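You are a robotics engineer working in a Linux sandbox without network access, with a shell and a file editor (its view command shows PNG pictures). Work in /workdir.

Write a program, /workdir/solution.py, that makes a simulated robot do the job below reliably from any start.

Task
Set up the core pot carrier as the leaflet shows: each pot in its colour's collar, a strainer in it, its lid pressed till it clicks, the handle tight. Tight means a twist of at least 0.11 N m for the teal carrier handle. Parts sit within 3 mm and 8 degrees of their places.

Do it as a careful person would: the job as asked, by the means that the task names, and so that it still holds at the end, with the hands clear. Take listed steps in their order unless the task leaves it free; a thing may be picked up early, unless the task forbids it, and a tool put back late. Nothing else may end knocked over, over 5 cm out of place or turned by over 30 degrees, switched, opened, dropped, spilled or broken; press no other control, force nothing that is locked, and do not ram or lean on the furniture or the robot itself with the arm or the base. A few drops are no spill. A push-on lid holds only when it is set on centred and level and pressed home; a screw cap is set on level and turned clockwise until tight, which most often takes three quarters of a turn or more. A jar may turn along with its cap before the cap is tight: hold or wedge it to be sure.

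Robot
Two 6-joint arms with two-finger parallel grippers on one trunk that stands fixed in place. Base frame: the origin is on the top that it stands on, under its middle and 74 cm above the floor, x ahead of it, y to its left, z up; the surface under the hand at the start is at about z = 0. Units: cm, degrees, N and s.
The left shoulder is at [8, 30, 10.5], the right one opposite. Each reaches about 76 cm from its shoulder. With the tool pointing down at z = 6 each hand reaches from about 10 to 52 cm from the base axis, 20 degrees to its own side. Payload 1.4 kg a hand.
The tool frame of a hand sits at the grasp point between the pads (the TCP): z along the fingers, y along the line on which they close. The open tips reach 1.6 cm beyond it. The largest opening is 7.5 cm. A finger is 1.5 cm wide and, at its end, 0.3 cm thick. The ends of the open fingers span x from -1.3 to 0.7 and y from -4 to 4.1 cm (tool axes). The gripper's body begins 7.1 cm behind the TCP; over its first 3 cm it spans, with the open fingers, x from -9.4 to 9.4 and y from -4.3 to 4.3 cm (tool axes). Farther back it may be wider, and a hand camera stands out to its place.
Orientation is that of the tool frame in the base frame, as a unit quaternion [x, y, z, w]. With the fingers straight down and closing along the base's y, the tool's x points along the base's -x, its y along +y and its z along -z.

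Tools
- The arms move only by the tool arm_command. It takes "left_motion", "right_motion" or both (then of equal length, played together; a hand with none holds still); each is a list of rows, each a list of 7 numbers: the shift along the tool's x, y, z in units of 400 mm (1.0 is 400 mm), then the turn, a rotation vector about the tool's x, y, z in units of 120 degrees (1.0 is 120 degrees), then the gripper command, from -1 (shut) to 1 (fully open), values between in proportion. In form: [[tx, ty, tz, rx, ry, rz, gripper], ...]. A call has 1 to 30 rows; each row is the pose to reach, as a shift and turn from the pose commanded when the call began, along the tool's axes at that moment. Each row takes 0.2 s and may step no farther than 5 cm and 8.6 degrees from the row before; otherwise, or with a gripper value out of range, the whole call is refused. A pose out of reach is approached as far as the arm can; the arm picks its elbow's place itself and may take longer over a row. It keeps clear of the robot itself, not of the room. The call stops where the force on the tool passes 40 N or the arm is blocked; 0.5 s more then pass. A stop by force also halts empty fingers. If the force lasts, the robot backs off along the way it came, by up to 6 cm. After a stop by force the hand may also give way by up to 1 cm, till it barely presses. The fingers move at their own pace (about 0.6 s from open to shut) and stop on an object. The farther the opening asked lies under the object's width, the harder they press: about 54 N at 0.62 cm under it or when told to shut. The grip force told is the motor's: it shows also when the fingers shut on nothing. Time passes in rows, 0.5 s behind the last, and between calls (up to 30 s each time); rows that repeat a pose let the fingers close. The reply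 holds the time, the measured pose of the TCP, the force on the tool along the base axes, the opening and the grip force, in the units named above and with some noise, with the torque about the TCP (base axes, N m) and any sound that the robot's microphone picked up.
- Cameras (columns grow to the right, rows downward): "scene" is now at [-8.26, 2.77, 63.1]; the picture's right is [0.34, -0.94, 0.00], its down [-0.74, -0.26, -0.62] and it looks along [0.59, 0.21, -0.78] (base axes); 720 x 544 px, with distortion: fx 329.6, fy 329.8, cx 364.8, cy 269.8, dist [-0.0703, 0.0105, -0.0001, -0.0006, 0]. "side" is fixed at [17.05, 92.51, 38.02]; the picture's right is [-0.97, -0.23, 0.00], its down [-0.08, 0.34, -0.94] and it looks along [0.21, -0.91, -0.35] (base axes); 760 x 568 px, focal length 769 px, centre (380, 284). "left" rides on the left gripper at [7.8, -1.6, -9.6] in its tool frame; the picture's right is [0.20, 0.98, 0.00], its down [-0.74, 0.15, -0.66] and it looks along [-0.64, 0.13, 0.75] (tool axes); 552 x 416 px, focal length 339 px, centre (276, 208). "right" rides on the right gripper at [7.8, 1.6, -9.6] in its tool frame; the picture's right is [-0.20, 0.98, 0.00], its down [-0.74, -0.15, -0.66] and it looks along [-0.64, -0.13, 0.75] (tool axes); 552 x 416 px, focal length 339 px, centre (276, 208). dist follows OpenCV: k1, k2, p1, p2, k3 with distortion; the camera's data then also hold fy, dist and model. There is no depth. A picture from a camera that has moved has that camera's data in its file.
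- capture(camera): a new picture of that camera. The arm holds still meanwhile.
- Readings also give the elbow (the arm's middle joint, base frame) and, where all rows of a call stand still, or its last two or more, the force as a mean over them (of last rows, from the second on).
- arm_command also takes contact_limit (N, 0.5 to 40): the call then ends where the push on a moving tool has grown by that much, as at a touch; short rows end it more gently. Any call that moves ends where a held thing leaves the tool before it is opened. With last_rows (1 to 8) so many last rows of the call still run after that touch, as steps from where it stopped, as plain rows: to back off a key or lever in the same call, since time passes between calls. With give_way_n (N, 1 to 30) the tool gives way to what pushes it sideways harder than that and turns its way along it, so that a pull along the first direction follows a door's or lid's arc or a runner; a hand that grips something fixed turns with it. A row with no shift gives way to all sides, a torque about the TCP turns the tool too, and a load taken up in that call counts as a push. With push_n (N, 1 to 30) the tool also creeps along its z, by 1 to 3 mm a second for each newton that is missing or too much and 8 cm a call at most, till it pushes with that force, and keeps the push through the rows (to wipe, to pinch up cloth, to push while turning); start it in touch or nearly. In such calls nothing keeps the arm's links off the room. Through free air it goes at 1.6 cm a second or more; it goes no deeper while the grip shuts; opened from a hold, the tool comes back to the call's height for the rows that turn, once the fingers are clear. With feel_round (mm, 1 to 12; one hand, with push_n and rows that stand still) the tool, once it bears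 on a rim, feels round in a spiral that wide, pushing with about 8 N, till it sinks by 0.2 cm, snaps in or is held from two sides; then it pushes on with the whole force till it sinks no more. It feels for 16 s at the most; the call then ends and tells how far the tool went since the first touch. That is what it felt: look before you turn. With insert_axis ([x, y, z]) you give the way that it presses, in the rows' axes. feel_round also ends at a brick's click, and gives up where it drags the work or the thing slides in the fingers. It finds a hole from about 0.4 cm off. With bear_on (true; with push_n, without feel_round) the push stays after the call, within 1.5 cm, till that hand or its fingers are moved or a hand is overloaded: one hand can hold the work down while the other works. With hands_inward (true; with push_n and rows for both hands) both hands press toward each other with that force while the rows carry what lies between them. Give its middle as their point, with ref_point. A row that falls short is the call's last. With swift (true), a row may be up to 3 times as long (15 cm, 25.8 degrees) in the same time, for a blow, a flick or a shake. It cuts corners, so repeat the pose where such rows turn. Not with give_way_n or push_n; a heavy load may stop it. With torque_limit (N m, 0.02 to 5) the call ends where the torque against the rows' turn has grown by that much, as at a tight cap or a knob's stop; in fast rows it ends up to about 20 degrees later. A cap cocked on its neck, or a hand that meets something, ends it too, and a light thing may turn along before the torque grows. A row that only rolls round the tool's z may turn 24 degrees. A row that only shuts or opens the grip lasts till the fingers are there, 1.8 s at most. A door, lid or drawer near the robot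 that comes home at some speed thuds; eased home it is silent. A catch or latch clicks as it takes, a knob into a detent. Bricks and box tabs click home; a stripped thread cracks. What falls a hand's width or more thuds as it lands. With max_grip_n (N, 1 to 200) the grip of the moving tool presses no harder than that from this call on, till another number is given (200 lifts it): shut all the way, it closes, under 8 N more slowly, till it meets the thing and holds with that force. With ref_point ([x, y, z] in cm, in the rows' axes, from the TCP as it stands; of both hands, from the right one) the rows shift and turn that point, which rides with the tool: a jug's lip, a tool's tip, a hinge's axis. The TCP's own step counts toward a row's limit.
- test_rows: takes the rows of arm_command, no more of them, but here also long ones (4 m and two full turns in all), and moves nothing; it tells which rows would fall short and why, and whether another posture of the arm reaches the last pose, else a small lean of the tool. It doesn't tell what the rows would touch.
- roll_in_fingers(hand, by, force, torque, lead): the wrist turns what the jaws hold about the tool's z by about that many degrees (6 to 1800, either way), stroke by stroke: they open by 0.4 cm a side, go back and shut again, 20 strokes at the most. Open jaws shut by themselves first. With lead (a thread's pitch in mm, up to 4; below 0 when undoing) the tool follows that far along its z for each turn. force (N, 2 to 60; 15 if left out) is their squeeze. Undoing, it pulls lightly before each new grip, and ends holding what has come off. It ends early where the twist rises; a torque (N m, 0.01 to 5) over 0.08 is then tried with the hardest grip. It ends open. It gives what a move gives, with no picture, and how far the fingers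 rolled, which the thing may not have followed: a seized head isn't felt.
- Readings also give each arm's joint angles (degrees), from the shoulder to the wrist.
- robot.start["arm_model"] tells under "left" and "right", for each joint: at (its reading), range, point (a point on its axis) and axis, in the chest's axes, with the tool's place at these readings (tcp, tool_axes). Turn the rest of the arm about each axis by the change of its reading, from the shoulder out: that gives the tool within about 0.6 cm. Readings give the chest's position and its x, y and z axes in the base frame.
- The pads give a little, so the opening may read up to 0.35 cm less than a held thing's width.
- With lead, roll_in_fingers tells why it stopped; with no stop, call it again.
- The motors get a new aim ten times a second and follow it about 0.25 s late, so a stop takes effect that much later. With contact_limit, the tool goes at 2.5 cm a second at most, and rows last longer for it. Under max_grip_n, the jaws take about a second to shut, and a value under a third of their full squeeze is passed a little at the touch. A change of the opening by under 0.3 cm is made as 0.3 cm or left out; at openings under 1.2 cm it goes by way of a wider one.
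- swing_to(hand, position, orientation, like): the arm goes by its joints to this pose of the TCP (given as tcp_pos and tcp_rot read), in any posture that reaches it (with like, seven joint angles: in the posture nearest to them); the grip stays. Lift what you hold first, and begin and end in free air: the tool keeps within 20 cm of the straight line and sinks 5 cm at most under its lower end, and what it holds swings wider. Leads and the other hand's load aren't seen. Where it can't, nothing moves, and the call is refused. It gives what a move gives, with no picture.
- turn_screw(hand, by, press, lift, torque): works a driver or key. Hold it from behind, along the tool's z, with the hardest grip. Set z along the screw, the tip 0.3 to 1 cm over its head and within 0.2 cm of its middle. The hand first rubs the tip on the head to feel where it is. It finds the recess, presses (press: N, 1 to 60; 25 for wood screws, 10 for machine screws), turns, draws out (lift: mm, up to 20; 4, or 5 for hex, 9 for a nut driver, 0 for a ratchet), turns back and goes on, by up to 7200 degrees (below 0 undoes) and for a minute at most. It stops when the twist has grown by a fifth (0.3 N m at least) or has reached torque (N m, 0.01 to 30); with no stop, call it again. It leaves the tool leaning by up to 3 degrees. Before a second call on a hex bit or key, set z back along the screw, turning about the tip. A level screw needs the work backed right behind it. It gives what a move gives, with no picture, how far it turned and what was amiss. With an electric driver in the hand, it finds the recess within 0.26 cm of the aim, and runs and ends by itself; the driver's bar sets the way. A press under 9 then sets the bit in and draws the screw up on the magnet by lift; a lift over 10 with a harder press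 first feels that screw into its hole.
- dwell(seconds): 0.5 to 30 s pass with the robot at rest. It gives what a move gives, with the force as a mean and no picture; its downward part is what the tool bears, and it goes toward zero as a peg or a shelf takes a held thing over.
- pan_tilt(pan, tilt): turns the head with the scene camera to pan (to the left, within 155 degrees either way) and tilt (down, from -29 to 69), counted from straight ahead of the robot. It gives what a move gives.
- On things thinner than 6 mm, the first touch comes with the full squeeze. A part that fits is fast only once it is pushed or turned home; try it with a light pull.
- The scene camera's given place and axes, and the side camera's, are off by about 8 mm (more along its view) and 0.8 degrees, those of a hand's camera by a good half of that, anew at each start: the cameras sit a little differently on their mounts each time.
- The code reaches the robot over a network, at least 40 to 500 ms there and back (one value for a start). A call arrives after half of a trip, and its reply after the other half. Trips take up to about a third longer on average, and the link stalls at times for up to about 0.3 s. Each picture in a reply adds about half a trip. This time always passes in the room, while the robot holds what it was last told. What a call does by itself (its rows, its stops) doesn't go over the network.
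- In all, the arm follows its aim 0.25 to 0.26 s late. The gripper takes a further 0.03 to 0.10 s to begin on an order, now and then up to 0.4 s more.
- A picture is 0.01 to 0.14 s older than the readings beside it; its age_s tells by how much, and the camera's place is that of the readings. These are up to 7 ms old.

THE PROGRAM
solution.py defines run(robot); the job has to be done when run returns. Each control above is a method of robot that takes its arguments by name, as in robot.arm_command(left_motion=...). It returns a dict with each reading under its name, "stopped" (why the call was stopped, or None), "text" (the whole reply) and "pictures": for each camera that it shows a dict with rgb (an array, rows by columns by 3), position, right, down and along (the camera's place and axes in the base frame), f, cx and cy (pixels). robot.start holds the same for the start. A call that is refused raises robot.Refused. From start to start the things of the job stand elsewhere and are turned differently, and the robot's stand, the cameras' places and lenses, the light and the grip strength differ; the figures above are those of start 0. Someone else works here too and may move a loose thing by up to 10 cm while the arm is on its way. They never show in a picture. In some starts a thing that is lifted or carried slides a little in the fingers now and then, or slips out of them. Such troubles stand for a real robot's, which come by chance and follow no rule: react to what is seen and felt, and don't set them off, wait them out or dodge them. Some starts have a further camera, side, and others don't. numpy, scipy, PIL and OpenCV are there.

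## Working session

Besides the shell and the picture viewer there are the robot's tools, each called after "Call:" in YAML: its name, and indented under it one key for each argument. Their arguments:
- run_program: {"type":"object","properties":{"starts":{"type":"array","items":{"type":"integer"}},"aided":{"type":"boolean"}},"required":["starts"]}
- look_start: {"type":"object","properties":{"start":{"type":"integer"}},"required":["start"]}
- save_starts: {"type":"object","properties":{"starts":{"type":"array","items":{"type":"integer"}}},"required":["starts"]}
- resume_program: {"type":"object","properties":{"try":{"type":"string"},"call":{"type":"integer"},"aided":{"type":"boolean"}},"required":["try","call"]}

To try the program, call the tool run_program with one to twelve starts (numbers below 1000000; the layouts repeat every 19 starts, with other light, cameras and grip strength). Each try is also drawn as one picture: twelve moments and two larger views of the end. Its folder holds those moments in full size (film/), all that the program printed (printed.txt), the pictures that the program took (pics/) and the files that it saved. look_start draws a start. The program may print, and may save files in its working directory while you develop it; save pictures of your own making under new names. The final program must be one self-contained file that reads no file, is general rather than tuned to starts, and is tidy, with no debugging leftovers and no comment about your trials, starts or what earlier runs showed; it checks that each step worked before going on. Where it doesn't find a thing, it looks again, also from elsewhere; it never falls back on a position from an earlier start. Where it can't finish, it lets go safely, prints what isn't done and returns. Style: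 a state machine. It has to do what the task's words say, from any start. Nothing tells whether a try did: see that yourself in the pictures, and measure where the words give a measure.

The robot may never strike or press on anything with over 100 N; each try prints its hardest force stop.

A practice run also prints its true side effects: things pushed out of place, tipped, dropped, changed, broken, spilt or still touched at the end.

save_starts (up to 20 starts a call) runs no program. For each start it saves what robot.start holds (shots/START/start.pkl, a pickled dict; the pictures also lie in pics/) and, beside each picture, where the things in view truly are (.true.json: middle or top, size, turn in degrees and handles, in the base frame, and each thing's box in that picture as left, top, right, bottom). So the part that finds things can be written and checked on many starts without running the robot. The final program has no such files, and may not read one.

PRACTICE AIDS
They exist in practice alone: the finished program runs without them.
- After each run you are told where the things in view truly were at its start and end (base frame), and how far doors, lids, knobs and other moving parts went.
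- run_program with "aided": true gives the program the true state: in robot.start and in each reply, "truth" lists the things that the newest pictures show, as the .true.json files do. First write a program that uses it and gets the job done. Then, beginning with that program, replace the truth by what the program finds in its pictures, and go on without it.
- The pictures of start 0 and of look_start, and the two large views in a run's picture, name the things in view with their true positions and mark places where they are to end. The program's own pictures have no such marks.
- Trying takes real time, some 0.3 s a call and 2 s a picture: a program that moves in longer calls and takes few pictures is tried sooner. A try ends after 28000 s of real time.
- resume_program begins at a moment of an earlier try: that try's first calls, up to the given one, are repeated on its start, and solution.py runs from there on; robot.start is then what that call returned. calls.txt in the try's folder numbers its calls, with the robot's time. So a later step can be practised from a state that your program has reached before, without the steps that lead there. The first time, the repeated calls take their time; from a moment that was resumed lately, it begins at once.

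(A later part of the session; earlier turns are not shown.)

```bash
cd /workdir && cat src/g_job.py
```

```text
# ---------------------------------------------------------------------------------------------- the job

CENTRE = "centre"
STEPS = [(kind, colour) for kind in SHAPES for colour in COLOURS] + [("handle", CENTRE)]
GRIP = dict(pot=14.0, strainer=14.0, lid=14.0, handle=32.0)  # N
# Heights of a part's foot: as it arrives over the carrier, as it enters its seat, and as it is let go.
HOVER = dict(pot=5.0, strainer=6.9, lid=7.3, handle=6.3)
ENTRY = dict(pot=COLLAR_TOP, strainer=POT_RIM, lid=POT_RIM, handle=STUD_TOP)
LET_GO = dict(pot=SEAT["pot"], strainer=2.25, lid=3.85, handle=1.6)
ENTERED = dict(pot=1.8, strainer=3.85, lid=4.55, handle=1.97)  # a foot under this height is in its seat
PRESS_LIMIT = 33.0  # N
SNUG, TIGHT = 0.09, 0.19  # N m over the drag of the thread and the wrist
MOST_TURNS = 12
VIEWS = (dict(), dict(roll=55, lean=5), dict(roll=-55, lean=25))
MOST_TRIES, MOST_LOOKS, MOST_TROUBLES = 16, 18, 20


class Job:
    """The state machine: each state is a method that gives the next state."""

    def __init__(self, robot):
        self.bench = Bench(robot)
        self.planner = Planner(self.bench)
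        self.link, self.arms, self.disc = self.bench.link, self.bench.arms, self.bench.disc
        self.part = self.move = self.lessons = self.unseen = None
        self.looks = self.troubles = self.clicks = self.turns = 0
        self.drags, self.verified = [0.06], False

    def run(self):
        state = self.survey
        while state:
            try:
                state = state()
            except (Stopped, self.link.robot.Refused):
                self.troubles += 1
                state = self.recover if self.troubles < MOST_TROUBLES else self.finish if self.troubles < MOST_TROUBLES + 3 else None
        for kind, berth in self.pending():
            print(f"Not done: {kind} ({berth})")

    # ---- helpers

    def pending(self):
        """The leaflet's steps that are still to do, in their order."""
        parts = [self.bench.seated(*step) for step in STEPS]
        return [step for step, part in zip(STEPS, parts) if not (part and part.fast)]

    def arms_near(self, place):
        return sorted(self.arms, key=lambda arm: span(arm.chain.base, place))

    def park(self, arm):
        if not arm.parked:
            arm.follow(self.planner.route(arm, arm.park, arm.opening))

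    def travel(self, arm, pose, opening=None):
        for other in self.arms:
            if other is not arm:
                self.park(other)
        path = self.planner.route(arm, arm.angles_for(pose), max(arm.opening, opening or 0))
        arm.follow(path, opening=opening, rest=1)

    def inspect(self, target, arms=None, **how):
        """Looks at a place with the camera of the first arm that can, and takes in all that it shows."""
        for arm in arms or self.arms_near(target):
            pose = self.planner.viewpoint(arm, target, **how)
            if pose:
                self.travel(arm, pose, None if arm.held else WIDE)
                view = self.bench.look(arm.camera, fingers=arm.fingers_seen < 3 and not arm.held)
                self.bench.sweep(view)
                return view
        return None

    def overview(self, target):
        for arm in self.arms:
            self.park(arm)
        sight = target - self.bench.scene.pose().p
        tilt = np.degrees(np.arctan2(-sight[2], span(sight, 0 * UP)))
        self.link.call("pan_tilt", pan=float(np.clip(bearing(sight), -90, 90)), tilt=float(np.clip(tilt, 40, 68)))
        self.link.call("dwell", seconds=0.5)
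        view = self.bench.look(self.bench.scene)
        self.bench.chart(view)
        self.bench.sweep(view)

    def seat_of(self, kind, berth, height):
        """The place, at a height, on the axis that a part of the kind is to have."""
        if berth == CENTRE:
            return at_height(self.disc.pose().p, height)
        pot = self.bench.seated("pot", berth)
        return at_height(pot.pose().p if pot and kind != "pot" else self.disc.pose()(collar_offset(berth)), height)

    def hand_for(self, foot, axis=UP):
        """The hand's pose, turned as planned, that holds the part along the axis with its foot at that place."""
        R, local = self.move.leave.hand.R, self.part.local
        R = turn_onto(R @ local.axis, axis) @ R
        return Pose(R, foot - R @ local.p)

    def over_seat(self, height):
        foot = self.seat_of(self.part.kind, self.move.berth, height)
        return self.move.arm.tipped(self.hand_for(foot), foot)

    def off_seat(self, part):
        return span(part.pose().p, self.seat_of(part.kind, part.berth or self.move.berth, 0))

    def taking_stance(self):
        """The planned hold on the part where it is now believed to be, or None if that no longer suits."""
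        move, part, planned = self.move, self.part, self.move.take.part
        tilt = posture(np.degrees(np.arctan2(-planned.R[2, 0], planned.R[2, 2])))
        if not part.known or span(part.pose().p, planned.p) > 1.5 or angle_between(part.pose().axis, planned.axis) > 30:
            return None
        frame = max(level_frames(part.pose(), part.height, tilt), key=lambda frame: np.trace(frame.R.T @ planned.R))
        stance = self.planner.stance(move.arm, [frame], move.grip, move.opening, [part])
        return stance if np.isfinite(stance.cost) else None

    def watch_carrier(self, view, berth):
        found = self.bench.find_disc(view)
        for part in self.bench.parts:
            guide = part.kind == "lid" if berth == CENTRE else part.kind == "pot" and part.berth == berth
            if found and guide and part.berth and part is not self.part:
                self.bench.confirm(view, part)
        return found

    def watch(self):
        """Looks at the held part, which may have slid, and at where it is to go; tells whether both were seen."""
        bench, part, view = self.bench, self.part, self.bench.look(self.move.arm.camera)
        slide = spread((0.35, 0.02, 0.8), (1, 8, 1), 0.8 * UP - part.local.p)
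        bench.belief.loosen(part.slot, 0.004 * slide)
        found = not self.move.berth or self.watch_carrier(view, self.move.berth)
        return bench.recover(view, part, slide) and found

    def jostle(self, share=1.0):
        """Allows for the carrier having been nudged."""
        self.bench.belief.loosen(self.disc.slot, share ** 2 * spread((0.04, 0.04, 0), (0, 0, 0.4)))

    def let_go(self, opening, parent, local, doubt):
        self.move.arm.held = None
        self.part.put(parent, local, doubt)
        self.move.arm.jaws(opening)

    def sits_well(self, part):
        return (self.off_seat(part) < 0.35 and part.tilt < 12
                and part.pose().p[2] < SEAT[part.kind] + dict(pot=0.45, strainer=0.6, lid=0.75, handle=0.75)[part.kind])

    def unseat(self, part, seen):
        """Takes a part on the carrier for a loose one again."""
        self.bench.belief.attach(part, None)
        part.berth, part.fast, part.home, part.known, part.vague = None, False, False, seen, not seen
        self.bench.refill()

    def twisted(self):
        """How far the hand has turned clockwise since the stroke began."""
        move = self.move
        return float((bearing(move.leave.hand.R[:, 1]) - bearing(move.arm.hand.R[:, 1]) + 90) % 360 - 90)

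    def twist(self, angle, push, **options):
        """Swings the hand about the carrier's axis to that angle of the stroke, aiming push cm lower."""
        arm, start, pivot = self.move.arm, self.move.leave.hand, self.disc.pose().p
        R = about(2, -np.linspace(self.twisted(), angle, 25))
        arm.follow(arm.chain.inverse(R @ start.R, pivot + R @ (start.p - pivot) - push * UP), spin=7.5, **options)

    # ---- states

    def survey(self):
        """Clears the view and finds the table and what is on it."""
        bench = self.bench
        if not len(bench.places):
            view = bench.view(self.link.robot.start["pictures"]["scene"], bench.scene)
            bench.chart(view)
            bench.sweep(view)
        for arm in self.arms:
            arm.follow(np.linspace(arm.true, self.planner.raised(arm, arm.true, 3), 4), opening=WIDE)
            arm.follow(np.linspace(arm.true, arm.tucked(arm.true[0]), 8))
            arm.park = self.planner.parking(arm)
        places = [35 * heading(angle) for angle in (0.0, 40.0, -40.0)]
        for place in [self.disc.pose().p] * self.disc.known + places:
            self.overview(place)
            if self.disc.known:
                return self.choose
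        for place in places:
            self.inspect(place, distance=34, lowest=18)
            if self.disc.known:
                return self.choose
        return self.finish

    def calibrate(self):
        """Shows the disc to each hand's camera from several sides, which tells where the hands truly are."""
        if self.lessons is None:
            views = (dict(distance=30, lowest=15),) + VIEWS[1:]
            self.lessons = [(arm, how) for arm in self.arms_near(self.disc.pose().p)[::-1] for how in views]
        arm, how = self.lessons.pop(0)
        self.inspect(self.disc.middle(), [arm], **how)
        return self.choose

    def choose(self):
        """Picks the next part and plans its move."""
        bench, pending = self.bench, self.pending()
        if not self.disc.known:
            return self.survey
        if self.lessons != []:
            return self.calibrate
        if not pending:
            return self.finish if self.verified else self.verify
        kind = pending[0][0]
        berths = [berth for other, berth in pending if other == kind]
        parts = [part for part in bench.parts if part.kind == kind and not part.fast]
        if max(part.tries for part in parts) > MOST_TRIES:
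            return self.finish
        self.part = next((part for part in parts if part.berth), None)
        if self.part:
            self.part.tries += 1
            return self.check
        self.part = min(parts, key=lambda part: (part.known, not part.vague))
        if not any(part.known for part in parts) or (self.part.vague and not self.part.known and self.looks < 4):
            return self.search
        base = self.arms_near(self.disc.pose().p)[0].chain.base
        part = self.part = min((part for part in parts if part.known), key=lambda part: span(part.middle(), base) + 20 * part.stuck
                               - 30 * (span(part.middle(), self.disc.pose().p) < DISC_RADIUS + 1 or part.vague))
        part.tries += 1
        berth = part.colour or max(berths, key=lambda berth: span(self.seat_of(kind, berth, 0), base))
        self.move = None if part.vague else self.planner.next_move(part, berth, self.seat_of(kind, berth, LET_GO[kind]))
        return self.approach if self.move else self.examine

    def search(self):
        """Takes one more look for a missing part, where it most likely is and hasn't been looked for."""
        bench, part = self.bench, self.part
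        if self.looks % (MOST_LOOKS // 2) == 0:
            self.unseen = bench.usable.copy()
        self.looks += 1
        part.vague |= self.looks > 4
        near = np.exp(-0.5 * (span(bench.grid, part.middle()) / 8) ** 2) * part.pose().p.any()
        odds = self.unseen * (np.where(bench.bare, 0.15, 1.0) + 20 * near)
        odds = cv2.GaussianBlur(np.float32(odds), (0, 0), 6 / MAP_STEP) * self.unseen
        target = bench.grid[np.unravel_index(odds.argmax(), odds.shape)]
        if self.looks % 4 == 2:
            self.overview(target)
        else:
            view = self.inspect(target, distance=28, lowest=14, **VIEWS[self.looks // 4 % 3])
            self.unseen &= span(bench.grid, target) > 5
            if view:
                shown = view.sample(cv2.erode(view.clear, np.ones((41, 41), np.uint8), borderValue=0), view.project(bench.grid)) > 0.5
                self.unseen &= ~(shown & (span(bench.grid, view.pose.p) < 30))
        return self.choose if self.looks < MOST_LOOKS or part.known else self.finish

    def examine(self):
        """Looks closely at a part whose posture is unsure or for which no move was found."""
        part = self.part
        part.stuck += not part.vague
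        self.inspect(part.middle(), distance=22, lowest=10, **VIEWS[(part.tries - 1) % 3])
        return self.choose

    def approach(self):
        """Hovers over the part and checks that it is still there and can be reached."""
        move, bench = self.move, self.bench
        self.travel(move.arm, move.take.hand.shifted(LIFT * UP), move.opening)
        view = bench.look(move.arm.camera)
        if self.part not in bench.sweep(view):
            return self.examine if self.part.known else self.choose
        return self.grasp if self.taking_stance() else self.choose

    def grasp(self):
        move, bench, part, arm = self.move, self.bench, self.part, self.move.arm
        arm.glide(self.taking_stance().hand, 1.2)
        view = bench.look(arm.camera)
        if bench.recover(view, part, spread((0.4, 0.4, 0.05), 1), 0.45) or bench.in_view(view, part) < 0.4:
            arm.jaws(0, max_grip_n=GRIP[part.kind])
            if -0.6 < arm.opening - 2 * part.radius < 0.3:
                bench.belief.attach(part, arm)
                slope = np.degrees(np.arctan2(part.local.axis[0], part.local.axis[2]))
                part.local = Pose(about(1, slope), part.local.p * (1, 0, 1))
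                bench.belief.loosen(part.slot, spread(0.02, (0.3, 0.7, 0.3)), (1, 0, 1, 0, 1, 0))
                arm.held, self.looks, self.clicks = part, 0, self.link.clicks
                arm.rise(LIFT)
                return self.carry if move.berth else self.set_down
            arm.jaws(move.opening)
        arm.rise(LIFT)
        part.vague = True
        return self.examine

    def set_down(self):
        """Leaves the held part on a bare place."""
        move, bench, part, arm = self.move, self.bench, self.part, self.move.arm
        rest = move.leave.part
        high = rest.p + LIFT * UP
        self.travel(arm, arm.tipped(self.hand_for(high, rest.axis), high))
        self.watch()
        arm.glide(self.hand_for(rest.p + 0.8 * UP, rest.axis), 1.0)
        self.watch()
        arm.glide(self.hand_for(rest.p, rest.axis), 0.3)
        middle, tilt = at_height(part.middle(), 0), angle_between(rest.axis, UP)
        doubt = spread((0.3, 0.3, 0.01), 0.02) if posture(tilt) != 90 else spread((0.5, 0.5, 0.1), 4)
        self.let_go(move.opening, None, part.resting(middle, bearing(rest.axis), posture(tilt)), doubt)
        arm.rise(LIFT)
        bench.find_again(bench.look(arm.camera), part)
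        part.vague = not part.known
        return self.choose

    def put_away(self):
        """Finds a bare place for a held part that can't be seated as it is held."""
        move = self.move
        move.berth, move.leave = None, self.planner.putting_away(move.arm, self.part)
        return self.set_down if move.leave else self.finish

    def carry(self):
        """Brings the held part over its seat."""
        move, part, arm = self.move, self.part, self.move.arm
        move.tries += 1
        foot = self.seat_of(part.kind, move.berth, LET_GO[part.kind])
        move.leave = self.planner.leaving(arm, part, part.local.inverse(), move.berth, foot)
        if not np.isfinite(move.leave.cost) or move.tries > 4:
            return self.put_away
        self.travel(arm, self.over_seat(HOVER[part.kind]))
        if not self.watch():
            if not self.inspect(self.disc.middle(), [arm], distance=30, lowest=15) or move.tries > 1:
                self.overview(self.disc.pose().p)
            return self.carry
        return self.align if self.off_seat(part) < 1.5 and part.pose().p[2] > HOVER[part.kind] - 1.5 else self.carry

    def align(self):
        """Lowers the held part in steps, by sight, to just over its seat."""
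        part, arm = self.part, self.move.arm
        for gap in (1.3, 0.45, 0.3, 0.3):
            arm.glide(self.over_seat(ENTRY[part.kind] + gap), 0.8)
            if not self.watch() or self.off_seat(part) > 1.0:
                arm.rise(HOVER[part.kind] - ENTRY[part.kind] - gap)
                return self.carry
            if gap < 1 and self.off_seat(part) < 0.07:
                break
        return self.insert

    def insert(self):
        """Lowers the part into its seat; where it bears on a rim, it is moved round in a small spiral."""
        part, arm = self.part, self.move.arm
        goal = self.over_seat(LET_GO[part.kind])
        arm.glide(goal, 0.4)
        if arm.hand.p[2] > goal.p[2] + 0.35 and part.kind != "lid":
            turns = np.linspace(0, 2, 17)
            spiral = heading(360 * turns) * 0.14 * turns[:, None] + 0.3 * UP
            arm.follow(arm.chain.inverse(np.tile(goal.R, (len(turns) + 1, 1, 1)), goal.p + np.vstack([spiral, 0 * UP])), 0.25, rest=1)
            self.jostle(4)
        self.jostle()
        if arm.hand.p[2] < goal.p[2] + (0.7 if part.kind == "lid" else 0.35):
            self.watch()
            if self.off_seat(part) < 0.35 and part.pose().p[2] < ENTERED[part.kind]:
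                return self.release
        arm.glide(self.over_seat(HOVER[part.kind]), 0.8)
        return self.carry

    def release(self):
        part, arm, berth = self.part, self.move.arm, self.move.berth
        local = upright(at_height(self.disc.pose().inverse()(self.seat_of(part.kind, berth, 0)), SEAT[part.kind]))
        part.berth = berth
        self.bench.refill()
        if part.kind == "handle":
            arm.held, self.move.leave.hand, self.turns = None, arm.hand, 0
            part.put(self.disc, upright(at_height(local.p, part.pose().p[2])), spread((0.03, 0.03, 0.1), 1))
            return self.screw
        part.home = self.link.clicks > self.clicks
        self.let_go(2 * part.radius + 0.7, self.disc, local, spread((0.06, 0.06, 0.3), 2))
        arm.rise(LIFT)
        return self.check

    def check(self):
        """Makes sure by sight that a part which was left on the carrier sits in its seat."""
        bench, part = self.bench, self.part
        arm = min(self.arms, key=lambda arm: span(arm.hand.p, part.middle()))
        seen = False
        for how in (None,) * bool(span(arm.hand.p, part.middle()) < 3) + VIEWS:
            view = bench.look(arm.camera) if how is None else self.inspect(part.middle(), **how)
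            if view and self.watch_carrier(view, part.berth) and bench.recover(view, part, spread((0.4, 0.4, 0.9), (10, 10, 1))):
                if self.sits_well(part):
                    part.home &= bool(part.pose().p[2] < SEAT[part.kind] + 0.3)
                    part.fast = part.home or part.kind in ("pot", "strainer")
                    return self.choose if part.fast else self.press if part.kind == "lid" else self.reach
                if seen:
                    break
                seen = True
        self.unseat(part, seen)
        return self.choose

    def press(self):
        """Presses on the middle of a lid with shut fingertips, harder and harder, till it clicks."""
        lid = self.part
        move = self.move = self.planner.pressing(lid)
        if not move:
            return self.finish
        arm = move.arm
        self.travel(arm, move.take.hand.shifted(1.5 * UP), 0.0)
        view = self.bench.look(arm.camera)
        if not self.watch_carrier(view, lid.berth) or span(lid.pose().p, move.take.part.p) > 1:
            return self.choose
        top = move.take.hand.shifted(lid.pose().p - move.take.part.p)
        arm.glide(top.shifted(0.15 * UP), 0.6)
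        idle, self.clicks = arm.force[2], self.link.clicks
        for depth in np.arange(0.7, 4.0, 0.35):
            arm.glide(top.shifted(-depth * UP), 0.2)
            if self.link.clicks > self.clicks or arm.force[2] - idle > PRESS_LIMIT:
                break
        arm.glide(top.shifted(0.3 * UP), 0.6, rest=0)
        arm.glide(top.shifted(3.0 * UP), 1.2)
        self.jostle()
        if self.link.clicks == self.clicks:
            lid.stuck += 1
            if lid.stuck % 2 == 0:
                self.unseat(lid, True)
            return self.choose
        lid.fast = lid.home = True
        lid.put(self.disc, upright(at_height(lid.local.p, SEAT["lid"])), spread((0.05, 0.05, 0.03), 0.5))
        return self.choose

    def reach(self):
        """Brings an open hand down round the knob of the handle that stands on the carrier."""
        handle = self.part
        move = self.move = self.planner.screwing(handle)
        if not move or self.turns > MOST_TURNS:
            return self.finish
        self.travel(move.arm, move.take.hand.shifted(3.0 * UP), KNOB_OPENING)
        view = self.bench.look(move.arm.camera)
        if not (self.watch_carrier(view, CENTRE) and self.bench.confirm(view, handle)) or span(handle.pose().p, move.take.part.p) > 1:
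            return self.choose
        move.arm.glide(move.take.hand.shifted(handle.pose().p - move.take.part.p), 1.0)
        return self.seize

    def seize(self):
        """Centres the open fingers on the knob, by sight, and grips it."""
        bench, move, handle, arm = self.bench, self.move, self.part, self.move.arm
        self.jostle(5)
        bench.belief.loosen(handle.slot, spread((0.01, 0.01, 0.06), 0.3))
        view = bench.look(arm.camera)
        if self.watch_carrier(view, CENTRE) and bench.confirm(view, handle) and self.sits_well(handle):
            move.leave.hand = Pose(move.leave.part.R, handle.pose().p) @ move.grip
            arm.glide(move.leave.hand, 0.5)
            arm.jaws(0, max_grip_n=GRIP["handle"] if self.turns < 0.7 * MOST_TURNS else 200)
            if -0.6 < arm.opening - 2 * handle.radius < 0.3:
                return self.screw
            arm.jaws(KNOB_OPENING)
        arm.rise(LIFT)
        return self.choose

    def screw(self):
        """One clockwise stroke, which ends early where the twist rises."""
        try:
            self.twist(self.move.leave.stroke, 0.9, torque_limit=SNUG)
        except Stopped:
            return self.tighten
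        self.drags.append(self.move.arm.torque[2])
        return self.regrip

    def tighten(self):
        """Turns on in small steps, bearing down so that the disc stays put, till the twist is enough."""
        begun = self.twisted()
        for angle in np.arange(begun + 3, min(begun + 50, self.move.leave.stroke + 3), 6):
            self.twist(angle, 1.5, rest=2)
            if self.move.arm.torque[2] - np.median(self.drags) > TIGHT:
                self.part.home = True
                break
        return self.regrip

    def regrip(self):
        """Lets go of the knob, and swings back for the next stroke if one is needed."""
        arm = self.move.arm
        self.turns += max(self.twisted(), self.move.leave.stroke / 2) / 360
        self.twist(self.twisted(), 0.0, rest=1)
        arm.jaws(KNOB_OPENING)
        if self.part.home or self.turns > MOST_TURNS:
            self.jostle(8)
            arm.rise(LIFT)
            return self.check
        self.twist(0.0, 0.0, rest=1)
        return self.seize

    def verify(self):
        """Looks the finished carrier over; a lid or the handle that doesn't show in its place is checked anew."""
        doubted = [part for part in self.bench.parts if part.kind in ("lid", "handle")]
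        self.verified = True
        for how in VIEWS:
            view = doubted and self.inspect(self.disc.middle(), distance=28, lowest=15, **how)
            if view:
                doubted = [part for part in doubted if not (self.bench.confirm(view, part) and self.sits_well(part))]
        for part in doubted:
            part.fast = False
        return self.choose

    def recover(self):
        """After a stopped move: notes a part that was lost, and gets the hands clear."""
        bench = self.bench
        self.jostle(10)
        for arm in self.arms:
            part = arm.held
            if part and arm.empty:
                arm.held = None
                part.put(None, upright(at_height(part.middle(), 0)), ANYWHERE)
                part.known, part.vague, self.looks = False, True, 0
            elif not part and arm.grip == -1 and arm.opening > 0.5:
                arm.jaws(arm.opening + 1.0)
            if not arm.parked:
                arm.rise(3.0)
        if self.move and self.move.arm.held:
            return self.carry if self.move.berth else self.put_away
        return self.choose

    def finish(self):
        """Sets down what is still held and takes the hands away."""
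        for arm in self.arms:
            if arm.held:
                stance = self.planner.putting_away(arm, arm.held)
                if stance:
                    self.travel(arm, stance.hand.shifted(LIFT * UP))
                    arm.glide(stance.hand, 0.6)
                arm.held = None
            if arm.grip == -1 and arm.opening > 0.5:
                arm.jaws(arm.opening + 1.2)
                arm.rise(LIFT)
            self.park(arm)
        return None


def run(robot):
    Job(robot).run()
```

```bash
cd /workdir && cat dev/z_debug.py && cat dev/brief.sh && cat tmp/ed1.py && ls dev runs && cat dev/mkstate.py
```

```text
# ---- debug layer
import pickle as _pk, time as _tm, traceback as _tb, re as _re
np.set_printoptions(precision=2,suppress=True,linewidth=200)
_OUT=open(globals().get('NOTES','notes.txt'),'w'); _LOG=[]; _S=dict(t=0,pic=0,truth=None,n=0)
def say(*a): print(*a,file=_OUT,flush=True)
def _strip(r):
    r=dict(r); r['pictures']={k:{a:b for a,b in p.items() if a!='rgb'} for k,p in r.get('pictures',{}).items()}; return r
_call=Link.call
def _c(self,control,**kw):
    if not _LOG: _LOG.append(('start',{},self.robot.start))
    try: r=_call(self,control,**kw)
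    except Exception as e:
        say('   REFUSED',control,repr(e)[:200]); _LOG.append((control,kw,repr(e))); raise
    _S['n']+=1; _LOG.append((control,kw,_strip(r))); _S['t']=r.get('time_s',_S['t'])
    if control=='capture': _S['pic']+=1; _S['truth']=r.get('truth'); say('  #%d pic %d %s'%(_S['n'],_S['pic'],kw['camera']))
    elif control=='test_rows':
        if 'short' in r['text']: say('  #%d test'%_S['n'],r['text'][:160])
    else:
        side='left' if 'left_motion' in kw or kw.get('hand')=='left' else 'right'; a=self.arms[side=='right']
        extra=[l for l in r['text'].split('\n') if not _re.match(r'\s*(time_s|left_|right_|chest|head|truth|left joints|right joints)',l)]
        say('  #%d t%.1f %s %s n%d'%(_S['n'],_S['t'],control[:3],side[0],len(kw.get(side+'_motion',[]))),a.hand.p,'F',a.force,'Tz',r[side+'_torque'][2],'w',a.opening,'g',r[side+'_grip_force'],r['stopped'] or '',r.get('heard') or '',' '.join(extra)[:260])
    return r
Link.call=_c
_conf=Bench.confirm; _meas=Bench.measure
def _m(self,view,thing,start=None):
    f=_meas(self,view,thing,start); _S['fit']=f; _S['step']=f.pose.step_from(thing.pose()); return f
Bench.measure=_m
def _cf(self,view,thing,start=None,least=0.5):
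    ok=_conf(self,view,thing,start,least); f=_S['fit']; st=_S['step']
    job=_S.get('job'); mv=job and job.move
    if (view.camera is not self.scene) and (thing is self.disc or (mv and thing is mv.part) or thing.parent is not None or not ok or f.surprise>15):
        say('      %s %s sup %.2f/%d chi %.0f'%('ok ' if ok else 'BAD',thing,f.support,f.count,f.surprise),'step',st[:3],np.degrees(st[3:]).round(1),'at',thing.pose().p,'tilt %.1f'%angle_between(thing.pose().axis,UP),*(('loc',thing.local.p) if thing.parent else ()),*(('miss',(thing.pose().p-job.seat_of(thing.kind,mv.berth,0))[:2]) if mv and mv.berth and thing is mv.arm.held else ()))
    return ok
Bench.confirm=_cf
def _wrap(name):
    fn=getattr(Job,name)
    def w(self):
        _S['job']=self; mv=self.move
        say('%s t%.0f'%(name.upper(),_S['t']),*((mv.part,mv.arm.side,'->',mv.berth or mv.leave.part.p,'cost %.1f'%mv.cost,'take',mv.arm.chain.inverse(mv.take.hand.R,mv.take.hand.p).round(0),'lean %.0f'%angle_between(mv.take.hand.axis,-UP),'leave',mv.arm.chain.inverse(mv.leave.hand.R,mv.leave.hand.p).round(0)) if name=='approach' else (self.part,)))
        t=_tm.process_time(); r=fn(self)
        if _tm.process_time()-t>3: say('   cpu %.1f'%(_tm.process_time()-t))
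        if name=='calibrate':
            for a in self.arms: say('   ',a.side,a.errors[:6],a.errors[12:],np.sqrt(np.diag(a.belief.P)[a.slot[:6]]),'mount',a.camera.local.step_from(a.mount)[:3],a.fingers_seen)
            say('   known',[str(p) for p in self.bench.parts if not p.known])
        return r
    w.__name__=name; setattr(Job,name,w)
import inspect as _ins
_names=list(Job.__dict__)
for _n in _names[_names.index('survey'):]:
    if _ins.isfunction(Job.__dict__[_n]) and Job.__dict__[_n].__code__.co_argcount==1 and _n not in('watch',): _wrap(_n)
_run=run
def run(robot):
    try: _run(robot)
    except BaseException:
        say(_tb.format_exc()); print(_tb.format_exc()[-150:])
    finally:
        if 'NOTES' not in globals(): _pk.dump(_LOG,open('log.pkl','wb'))
        say('END t%.0f'%_S['t'])
# ---- checkpoints
import io as _io, zlib as _zl, base64 as _b64
def _dumps(job):
    G=globals()
    class P(_pk.Pickler):
        def persistent_id(s,o):
            if isinstance(o,type) and G.get(o.__name__) is o and o.__name__!='Rotation': return ('cls',o.__name__)
            if o is job.link.robot: return ('robot',0)
            if o is job.bench.grid: return ('grid',0)
    f=_io.BytesIO(); P(f).dump(job); return _zl.compress(f.getvalue())
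def _loads(b,robot):
    G=globals()
    class U(_pk.Unpickler):
        def persistent_load(s,i): return G[i[1]] if i[0]=='cls' else robot if i[0]=='robot' else level_grid((25,0),90,MAP_STEP)
    return U(_io.BytesIO(_zl.decompress(b))).load()
#!/bin/bash
# states in brief
grep -E "^[A-Z]|REFUSED|cpu|snap|click|thud|crack|stop|Error" $1/notes.txt | awk '{ if ($1 ~ /^(GRASP|CARRY|ALIGN|INSERT|RELEASE|CHECK|SEIZE|SCREW|REGRIP|CALIBRATE|PRESS)$/) printf "%s ", tolower(substr($1,1,3)); else if ($1=="CHOOSE") printf ""; else if ($0 ~ /snap/) printf "SNAP%s ", $1; else if ($1=="APPROACH") {sub(/ take .*/,""); printf "\n%s | ", $0} else printf "%s | ", substr($0,1,'${2:-125}') }' | sed 's/\(scr reg sei \)\+/strokes /g; s/APPROACH //'; echo
import re
def sub(f,a,b,n=1):
    s=open(f).read(); assert s.count(a)>=1,(f,a); assert n!=1 or s.count(a)==1,(f,a,s.count(a)); open(f,'w').write(s.replace(a,b))
V,D,B,P,J=['/workdir/src/'+x+'.py' for x in('b_vision','d_arm','e_bench','f_plan','g_job')]
dev:
base.py
brief.sh
data.py
exp_head.py
fake.py
geo1.py
ins.py
lib.py
mkstate.py
p1.py
p2.py
p3.py
p4.py
replay.py
t1.py
t10.py
t11.py
t12.py
t13.py
t14.py
t15.py
t16.py
t17.py
t18.py
t19.py
t2.py
t20.py
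t21.py
t3.py
t4.py
t5.py
t6.py
t7.py
t8.py
t9.py
z_debug.py

runs:
002_start15
003_start0
004_start1
004_start13
004_start6
004_start8
005_start0
006_start1
007_start1
008_start0
008_start1
009_start1
010_start1
010_start2
010_start3
010_start4
011_start0
011_start4
011_start8
011_start9
012_start9
013_start9
014_start9
015_start0
015_start13
015_start2
015_start8
# python mkstate.py RUN CALL -> runs/RUN/ck_CALL.bin : the job as it stands just before the call after CALL
import sys; sys.path.insert(0,'/workdir/dev')
from replay import *
run,stop=sys.argv[1],int(sys.argv[2])
def patch(ns):
    s=open('/workdir/dev/z_debug.py').read(); exec(s[s.index('# ---- checkpoints'):],ns)
ns=replay(run,stop,patch=patch)
open(f'/workdir/runs/{run}/ck_{stop}.bin','wb').write(ns['_dumps'](ns['_S']['job'])); print(open('/workdir/tmp/replay.txt').read()[-300:])
```

```bash
cd /workdir && cat dev/replay.py dev/data.py dev/t21.py dev/ins.py dev/lib.py; cat dev/p4.py
```

```text
# replays a recorded run through the present code; hooks: fn(job, view, picno)
from lib import *
import lib, glob, os
class End(BaseException): pass
def load(run):
    L=pickle.load(open(f'/workdir/runs/{run}/log.pkl','rb'))
    files=[f for f in sorted(glob.glob(f'/workdir/runs/{run}/pics/*.png'),key=lambda f:int(os.path.basename(f).split('_')[0])) if not os.path.basename(f).startswith('000')]
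    k=0
    for c,kw,r in L[1:]:
        if isinstance(r,dict):
            for cam,p in r['pictures'].items(): p['file']=files[k]; assert cam in files[k],(cam,files[k]); k+=1; p['no']=k
    return L
def rgb(p): return cv2.imread(p['file'])[...,::-1].copy()
class Robot:
    class Refused(Exception): pass
    def __init__(s,run,stop=10**9): s.L=load(run); s.start=s.L[0][2]; s.k=0; s.stop=stop
    def __getattr__(s,name):
        def f(**kw):
            s.k+=1
            if s.k>=len(s.L) or s.k>s.stop: raise End('log end')
            c,k0,r=s.L[s.k]
            if c!=name or k0.get('camera')!=kw.get('camera') or (('left_motion' in k0)!=('left_motion' in kw)): raise End('diverged at %d: %s vs %s'%(s.k,c,name))
            if isinstance(r,str): raise s.Refused(r)
            r=dict(r); r['pictures']={c:dict(p,rgb=rgb(p)) for c,p in r['pictures'].items()}; s.last=r
            return r
        return f
def replay(run,stop=10**9,own=True,patch=None):
    """own: use the run's own solution.py; gives the namespace, with SNAP[picno]=(view, poses)"""
    ns={'NOTES':'/workdir/tmp/replay.txt'}
    src=open(f'/workdir/runs/{run}/solution.py').read() if own else '\n'.join(open(f).read() for f in sorted(glob.glob('/workdir/src/[a-y]_*.py')))+open('/workdir/dev/z_debug.py').read()
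    exec(compile(src,'sol','exec'),ns)
    if patch: patch(ns)
    rb=Robot(run,stop); ns['RB']=rb; ns['run'](rb); return ns
def snapshots(run):
    """state of the belief just before the call after each picture"""
    out=[]
    def patch(ns):
        old=ns['Link'].call; look=ns['Bench'].look; cur={}
        def lk(self,camera,*a,**k):
            v=look(self,camera,*a,**k); cur.update(b=self,cam=camera,p=ns['RB'].L[ns['RB'].k][2]['pictures'][camera.name],truth=ns['RB'].last.get('truth')); return v
        def call(self,control,**kw):
            if cur:
                b=cur['b']; P=lambda q:(q.R,q.p); arm=cur['cam'].parent
                out.append(dict(pic=cur['p'],truth=cur['truth'],cam=P(cur['cam'].pose()),name=cur['cam'].name,gains=cur['cam'].balance.gains,arms=[(a.true,a.opening,a.angles) for a in b.arms],
                  things=[(t.kind,t.colour,t.berth,'held' if t.parent in b.arms else 'seated' if t.parent else 'loose',P(t.pose())) for t in b.parts+[b.disc] if t.known])); cur.clear()
            return old(self,control,**kw)
        ns['Link'].call=call; ns['Bench'].look=lk
    replay(run,patch=patch); pickle.dump(out,open(f'/workdir/runs/{run}/snap.pkl','wb')); return out
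if __name__=='__main__':
    import sys
    print(len(snapshots(sys.argv[1]))); print(open('/workdir/tmp/replay.txt').read()[-300:])
# python data.py RUN -> runs/RUN/meas.pkl : accepted fits in camera frames, with readings and truth
import sys; sys.path.insert(0,'/workdir/dev')
from replay import *
run=sys.argv[1]; out=[]; hist={'left':[],'right':[]}
def patch(ns):
    ab=ns['Belief'].absorb; np_=ns['Arm'].note
    def note(self,reply):
        np_(self,reply); hist[self.side].append(self.angles.copy())
    ns['Arm'].note=note
    def absorb(self,frame,camera,fit,noise):
        arm=camera.parent
        if isinstance(arm,ns['Arm']):
            c=camera.pose(); Q=block_diag(c.R.T,c.R.T); rel=c.inverse()@fit.pose; rb=ns['RB']
            kind='tips' if frame is arm else frame.kind
            out.append(dict(call=rb.k,side=arm.side,angles=arm.angles.copy(),nh=len(hist[arm.side]),kind=kind,colour=getattr(frame,'colour',None),
                state='tips' if frame is arm else 'held' if frame.parent is arm else 'seated' if frame.parent else 'loose',R=rel.R,p=rel.p,info=Q@fit.information@Q.T,noise=Q@noise@Q.T,
                believed=(frame.pose().R,frame.pose().p),truth=rb.last.get('truth'),force=arm.force.copy(),pressed=arm.pressed is not None,held=bool(arm.held),sup=fit.support,count=fit.count,chi=fit.surprise,errors=arm.errors.copy()))
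        ab(self,frame,camera,fit,noise)
    ns['Belief'].absorb=absorb
replay(run,patch=patch); pickle.dump((out,hist),open(f'/workdir/runs/{run}/meas.pkl','wb')); print(len(out),open('/workdir/tmp/replay.txt').read()[-100:]); print(out[5]['truth'][:2])
from t20 import *
PRI['base']=[1.5]*3+[1.5]*2
CASES=CASES+(('015_start13','left'),('015_start8','left'))
base=['off','sag','mount','play','base']
for run,side in sorted(CASES): fit(run,side,base+['depth'],['base','off','sag','depth'])
for extra in (['links','reach'],['gain'],['f'],['skew'],['rollsag'],['quad']):
    print('==',extra)
    for run,side in CASES[:3]: fit(run,side,base+['depth']+extra,extra+['base'])
import sys,re
kind=sys.argv[1]
for run in sys.argv[2:]:
    L=open(f'/workdir/runs/{run}/notes.txt').read().split('\n'); last=None
    num=lambda s:[float(x) for x in re.findall(r'-?\d+\.?\d*',s)]
    for i,l in enumerate(L):
        if 'miss' in l: last=l
        if l.startswith('INSERT') and kind in l:
            j=i+1; out=[]
            g=lambda l:'z%.2f tilt%s m%s'%(num(l.split(' at ')[1])[2],l.split('tilt')[1].split()[0],l.split('miss')[1].strip().replace(' ',',').replace(',,',',').replace('[,','['))
            while not L[j][:1].isupper():
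                if ' arm ' in L[j]: out.append('F%.0f'%num(L[j].split(' F ')[1])[2]+'(%s)'%L[j].split()[4])
                if 'miss' in L[j]: out.append(g(L[j]))
                j+=1
            nxt=L[j].split()[0][:3]
            if nxt=='REL' and kind!='handle':
                k=j
                while not(L[k].startswith('CHECK')): k+=1
                k+=1; c=[]
                while not L[k][:1].isupper():
                    if kind+' sup' in L[k] and 'loc' in L[k]: c.append('%s z%.2f t%s'%(L[k].split()[0],num(L[k].split(' at ')[1])[2],L[k].split('tilt')[1].split()[0]))
                    k+=1
                nxt+=' '+' '.join(c[-1:])
            print(run[4:],l.split()[1],g(last),'->',' '.join(out),nxt)
import glob as _g
for _f in sorted(_g.glob('/workdir/src/[a-y]_*.py')): exec(compile(open(_f).read(),_f,'exec'))
import pickle, json, time
from base import show
np.set_printoptions(precision=3,suppress=True,linewidth=170)
def campose(p):
    u,s,vt=np.linalg.svd(np.array([p['right'],p['down'],p['along']],float).T); return Pose(u@vt,p['position'])
def toolpose(rd,side): return Pose(Rotation.from_quat(rd[side+'_tcp_rot']).as_matrix(),rd[side+'_tcp_pos'])
def drawfit(view,rgb,items,s=1,screens=()):
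    return show(rgb,[visible_edges(view,d,p,screens)[1] for d,p in items],None,s)
def sheet(ims,f,cols=3):
    ims=list(ims)
    while len(ims)%cols: ims.append(ims[0]*0)
    cv2.imwrite(f,np.vstack([np.hstack(ims[i:i+cols]) for i in range(0,len(ims),cols)]))
def plot(series,title='',w=330,h=260):
    im=np.full((h,w,3),255,np.uint8); X=np.concatenate([s[0] for s in series]); Y=np.concatenate([s[1] for s in series])
    x0,x1,y0,y1=X.min(),X.max()+1e-9,Y.min(),Y.max()+1e-9; f=lambda x,y:(int(8+(x-x0)/(x1-x0)*(w-16)),int(h-18-(y-y0)/(y1-y0)*(h-40)))
    cv2.line(im,f(x0,0),f(x1,0),(200,200,200)); cv2.line(im,f(0,y0),f(0,y1),(200,200,200))
    for (x,y),c in zip(series,[(0,0,220),(200,0,0),(0,150,0),(0,0,0),(200,0,200),(0,160,200)]):
        for a,b in zip(x,y): cv2.circle(im,f(a,b),2,c,-1)
    cv2.putText(im,'%s y %.2f..%.2f'%(title,y0,y1),(4,13),0,0.42,(0,0,0)); cv2.putText(im,'x %.2f..%.2f'%(x0,x1),(4,h-4),0,0.42,(0,0,0)); cv2.rectangle(im,(0,0),(w-1,h-1),(0,0,0)); return im
def _swing(job,start,a0,a1,push,spin=4,**opt):
    arm=job.move.arm; pivot=job.disc.pose().p
    R=about(2,np.linspace(a0,a1,13))
    arm.follow(arm.chain.inverse(R@start.R,pivot+R@(start.p-pivot)-push*UP),spin=spin,**opt)
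def run(robot):
    try:
        self=job=_loads(open('/workdir/runs/011_start9/ck_133.bin','rb').read(),robot); _S['job']=job
        b=job.bench; arm=job.move.arm; part=job.part; stops=0
        arm.note(robot.start) if 'right_tcp_pos' in robot.start else None
        arm.command=arm.read; arm.command_known=False; part.local=upright((0,0,1.3))
        v=b.look(arm.camera); b.find_disc(v); b.confirm(v,part)
        for k in range(3):
            start=Pose(self.move.leave.part.R,part.pose().p)@grip_on(part,0,0,False)
            arm.glide(start,0.5); arm.jaws(0,max_grip_n=(36,50,200)[k])
            try:
                if MODE=='over':
                    for a in np.arange(0,120,15): _swing(self,start,-a,-a-15,(1.4,2.2,3.0)[k],rest=2); say('      at',float(wrap(bearing(arm.hand.R[:,1])-bearing(start.R[:,1]))))
                else: arm.glide(start.shifted(-0.9*UP),0.5,rest=0); _swing(self,start,0,-120,0.9,spin=4.7,rest=0,torque_limit=MODE)
            except Stopped as e: say('   STOP',e); stops+=1; self.link.call('dwell',seconds=0.6)
            a=float(wrap(bearing(arm.hand.R[:,1])-bearing(start.R[:,1]))); say('   turned',a)
            _swing(self,start,a,a,0.0,rest=2)
            arm.jaws(4.0)
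            _swing(self,start,a,0,0.0,spin=8,rest=1)
            v=b.look(arm.camera); self.jostle(8); b.find_disc(v); b.belief.loosen(part.slot,spread((0.02,0.02,0.2),0.5)); b.confirm(v,part)
            say('   disc yaw',bearing(self.disc.pose().R[:,0]),'handle',part.local.p,part.tilt)
            if stops>=3: break
        arm.rise(4); self.inspect(self.disc.middle(),[arm],distance=22,lean=30)
    except BaseException:
        say(_tb.format_exc()); print(_tb.format_exc()[-300:])
    finally: _pk.dump(_LOG,open('log.pkl','wb'))
MODE='over'
```

```bash
cd /workdir && cat dev/t20.py; ls runs/015_start0 | head -30; ls runs/015_start0/film; ls shots | head -30
```

```text
# batch study of the arm's error model against the truth
import sys; sys.path.insert(0,'/workdir/dev')
from lib import *
from scipy.optimize import least_squares
def dataset(run,side):
    M,hist=pickle.load(open(f'/workdir/runs/{run}/meas.pkl','rb')); start=pickle.load(open(f'/workdir/runs/{run}/log.pkl','rb'))[0][2]
    class Rb: pass
    Rb.start=start; arm=Arm(Link.__new__(Link),side,Belief()) if 0 else Link(Rb,Belief()).arms[side=='right']
    H=bends(np.array(hist[side])); play=[np.zeros(6)]
    for d in np.diff(H,axis=0): play.append(np.clip(play[-1]+d/0.15,-1,1))
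    rows=[]; disc0=None
    for m in M:
        if m['side']!=side or m['pressed'] or not m['truth']: continue
        if m['kind']=='tips': rows.append((m,None,None)); continue
        if m['kind']=='disc':
            t=[t for t in m['truth'] if 'disc' in t['name']]
            if t: rows.append((m,upright(at_height(t[0]['centre'],0),t[0]['yaw']+90),'disc%s%s'%(t[0]['centre'],t[0]['yaw'])))
        elif m['state']=='loose' and m['kind']!='handle':
            ts=[t for t in m['truth'] if (m['kind'] in t['name'].split()[-1]) and span(t['centre'],m['believed'][1])<3 and t['tilt']==0 and (not m['colour'] or m['colour'] in t['name'])]
            if ts and abs(ts[0]['foot_top_z'][0]-m['believed'][1][2])<0.1: rows.append((m,upright(at_height(ts[0]['centre'],m['believed'][1][2])),str(ts[0]['centre'])))
    return arm,rows,np.array(play)
PRI=dict(off=[2]*6,sag=[.5,.5,1,1],mount=[.35]*3+[.35]*3,play=[.2]*6,base=[.5]*3+[.5]*2,links=[.4]*3,reach=[.4]*3,gain=[.02]*6,quad=[.5]*6,rollsag=[3],depth=[.02]*4,f=[.01],skew=[.5]*5,load=[1]*2)
def fit(run,side,terms,verbose=False):
    arm,rows,play=dataset(run,side); rows=[r for r in rows if r[1] is not None]
    if len(rows)<15: return
    A=np.array([r[0]['angles'] for r in rows]); T=arm.torques(A); PL=play[[r[0]['nh']-1 for r in rows]]
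    OR=np.array([r[1].R for r in rows]); Op=np.array([r[1].p for r in rows]); MR=np.array([r[0]['R'] for r in rows]); Mp=np.array([r[0]['p'] for r in rows])
    isdisc=np.array([r[0]['kind']=='disc' for r in rows]); kind=np.array([['disc','pot','strainer','lid'].index(r[0]['kind']) for r in rows])
    W=[]
    for r,d in zip(rows,isdisc):
        m=r[0]; info=m['info']+1e-6*np.eye(6); C=np.linalg.inv(info)+m['noise']+spread(0.03,0.3 if d else 1e-3)*1
        if not d:
            z=m['R'][:,2]; C[3:,3:]+=np.outer(z,z)*100
        W.append(np.linalg.cholesky(np.linalg.inv((C+C.T)/2)).T)
    W=np.array(W); idx={}; n=0
    for t in terms: idx[t]=slice(n,n+len(PRI[t])); n+=len(PRI[t])
    sig=np.concatenate([PRI[t] for t in terms]); Q=bends(A); Q0=np.array([0,15,90,65,0,0.])
    R0,_=arm.chain.forward(A)
    def res(x,raw=False):
        x=x*sig; g=lambda t:x[idx[t]] if t in idx else np.zeros(len(PRI[t]))
        ch=g('off')+g('play')*PL+g('gain')*(Q-Q0)+g('quad')*(np.cos(np.radians(Q-Q0))-1); ch[:,1:5]+=(g('sag')+(0.1,0.1,0.9,2.2))*T; ch[:,5]+=g('rollsag')[0]*R0[:,2,1]*0.3
        a=A+unbend(ch); c=arm.chain; out=heading(a[:,0]); k=g('skew')
        Rb=about(2,a[:,0])@about(0,k[0]); p=c.base+Rb@np.array([c.shoulder[0],0,c.shoulder[1]]); R=Rb; q=bends(a)
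        for j in range(3):
            R=R@about(1,q[:,j+1]); p=p+R[:,:,2]*(c.links[j]+g('links')[j]); R=R@about(0,k[j+1] if j<2 else 0.)@about(2,k[3] if j==2 else 0.)
        R=R@about(0,a[:,4])@about(1,k[4])@about(2,a[:,5]); p=p+R@(c.reach+g('reach'))
        b=g('base'); Tb=turn(np.radians([b[3],b[4],0])); R=Tb@R; p=(p-c.base)@Tb.T+c.base+b[:3]
        mt=arm.mount.moved(np.r_[g('mount')[:3],np.radians(g('mount')[3:])]); p=p+R@mt.p; R=R@mt.R
        Rt=np.swapaxes(R,1,2); pp=np.einsum('nij,nj->ni',Rt,Op-p)*(1+g('depth')[kind])[:,None]; pp[:,2]*=1+g('f')[0]; RR=Rt@OR
        rot=rotvec(MR@np.swapaxes(RR,1,2))
        ax=np.cross(RR[:,:,2],MR[:,:,2]); rot=np.where(isdisc[:,None],rot,ax)
        e=np.c_[Mp-pp,rot]
        if raw: return e,pp,np.einsum('nij,nj->ni',R,e[:,:3]),np.einsum('nij,nj->ni',R,e[:,3:])
        return np.r_[np.einsum('nij,nj->ni',W,e).ravel(),x/sig]
    s=least_squares(res,np.zeros(n),loss='soft_l1',f_scale=2); e,pp,eb,rb=res(s.x,True); u=unit(pp); dep=np.sum(e[:,:3]*u,1); lat=np.linalg.norm(e[:,:3]-dep[:,None]*u,axis=1)
    rms=lambda v:np.sqrt(np.mean(np.square(v))) if len(v) else 0
    print('%s %s n%d cost %.0f | disc lat %.3f dep %.3f rot %.2f | parts lat %.3f dep %.3f'%(run[4:],side[0],len(rows),s.cost,rms(lat[isdisc]),rms(dep[isdisc]),np.degrees(rms(np.linalg.norm(e[isdisc,3:],axis=1))),rms(lat[~isdisc]),rms(dep[~isdisc])),*([t+str((s.x*sig)[idx[t]].round(3 if t in('gain','depth','f') else 2)) for t in (verbose or ())]))
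    return rows,A,e,eb,rb,isdisc
CASES=(('015_start0','left'),('015_start8','right'),('015_start2','right'),('015_start2','left'),('015_start13','right'),('015_start0','right'))
if __name__=='__main__':
    base=['off','sag','mount']
    for extra in ([],['play'],['play','base'],['play','links','reach'],['play','gain'],['play','depth','f'],['play','skew'],['play','rollsag']):
        print('==',extra)
        for run,side in CASES[:3]: fit(run,side,base+extra,extra[-2:] if len(extra)>2 else extra[-1:])
calls.txt
film
film.png
log.pkl
meas.pkl
notes.txt
pics
printed.txt
solution.py
00_0s.png
01_34s.png
02_72s.png
03_121s.png
04_174s.png
05_242s.png
06_336s.png
07_461s.png
08_600s.png
09_744s.png
10_869s.png
11_1013s.png
0
1
10
11
12
13
14
15
16
17
18
2
3
4
5
6
7
8
9
```

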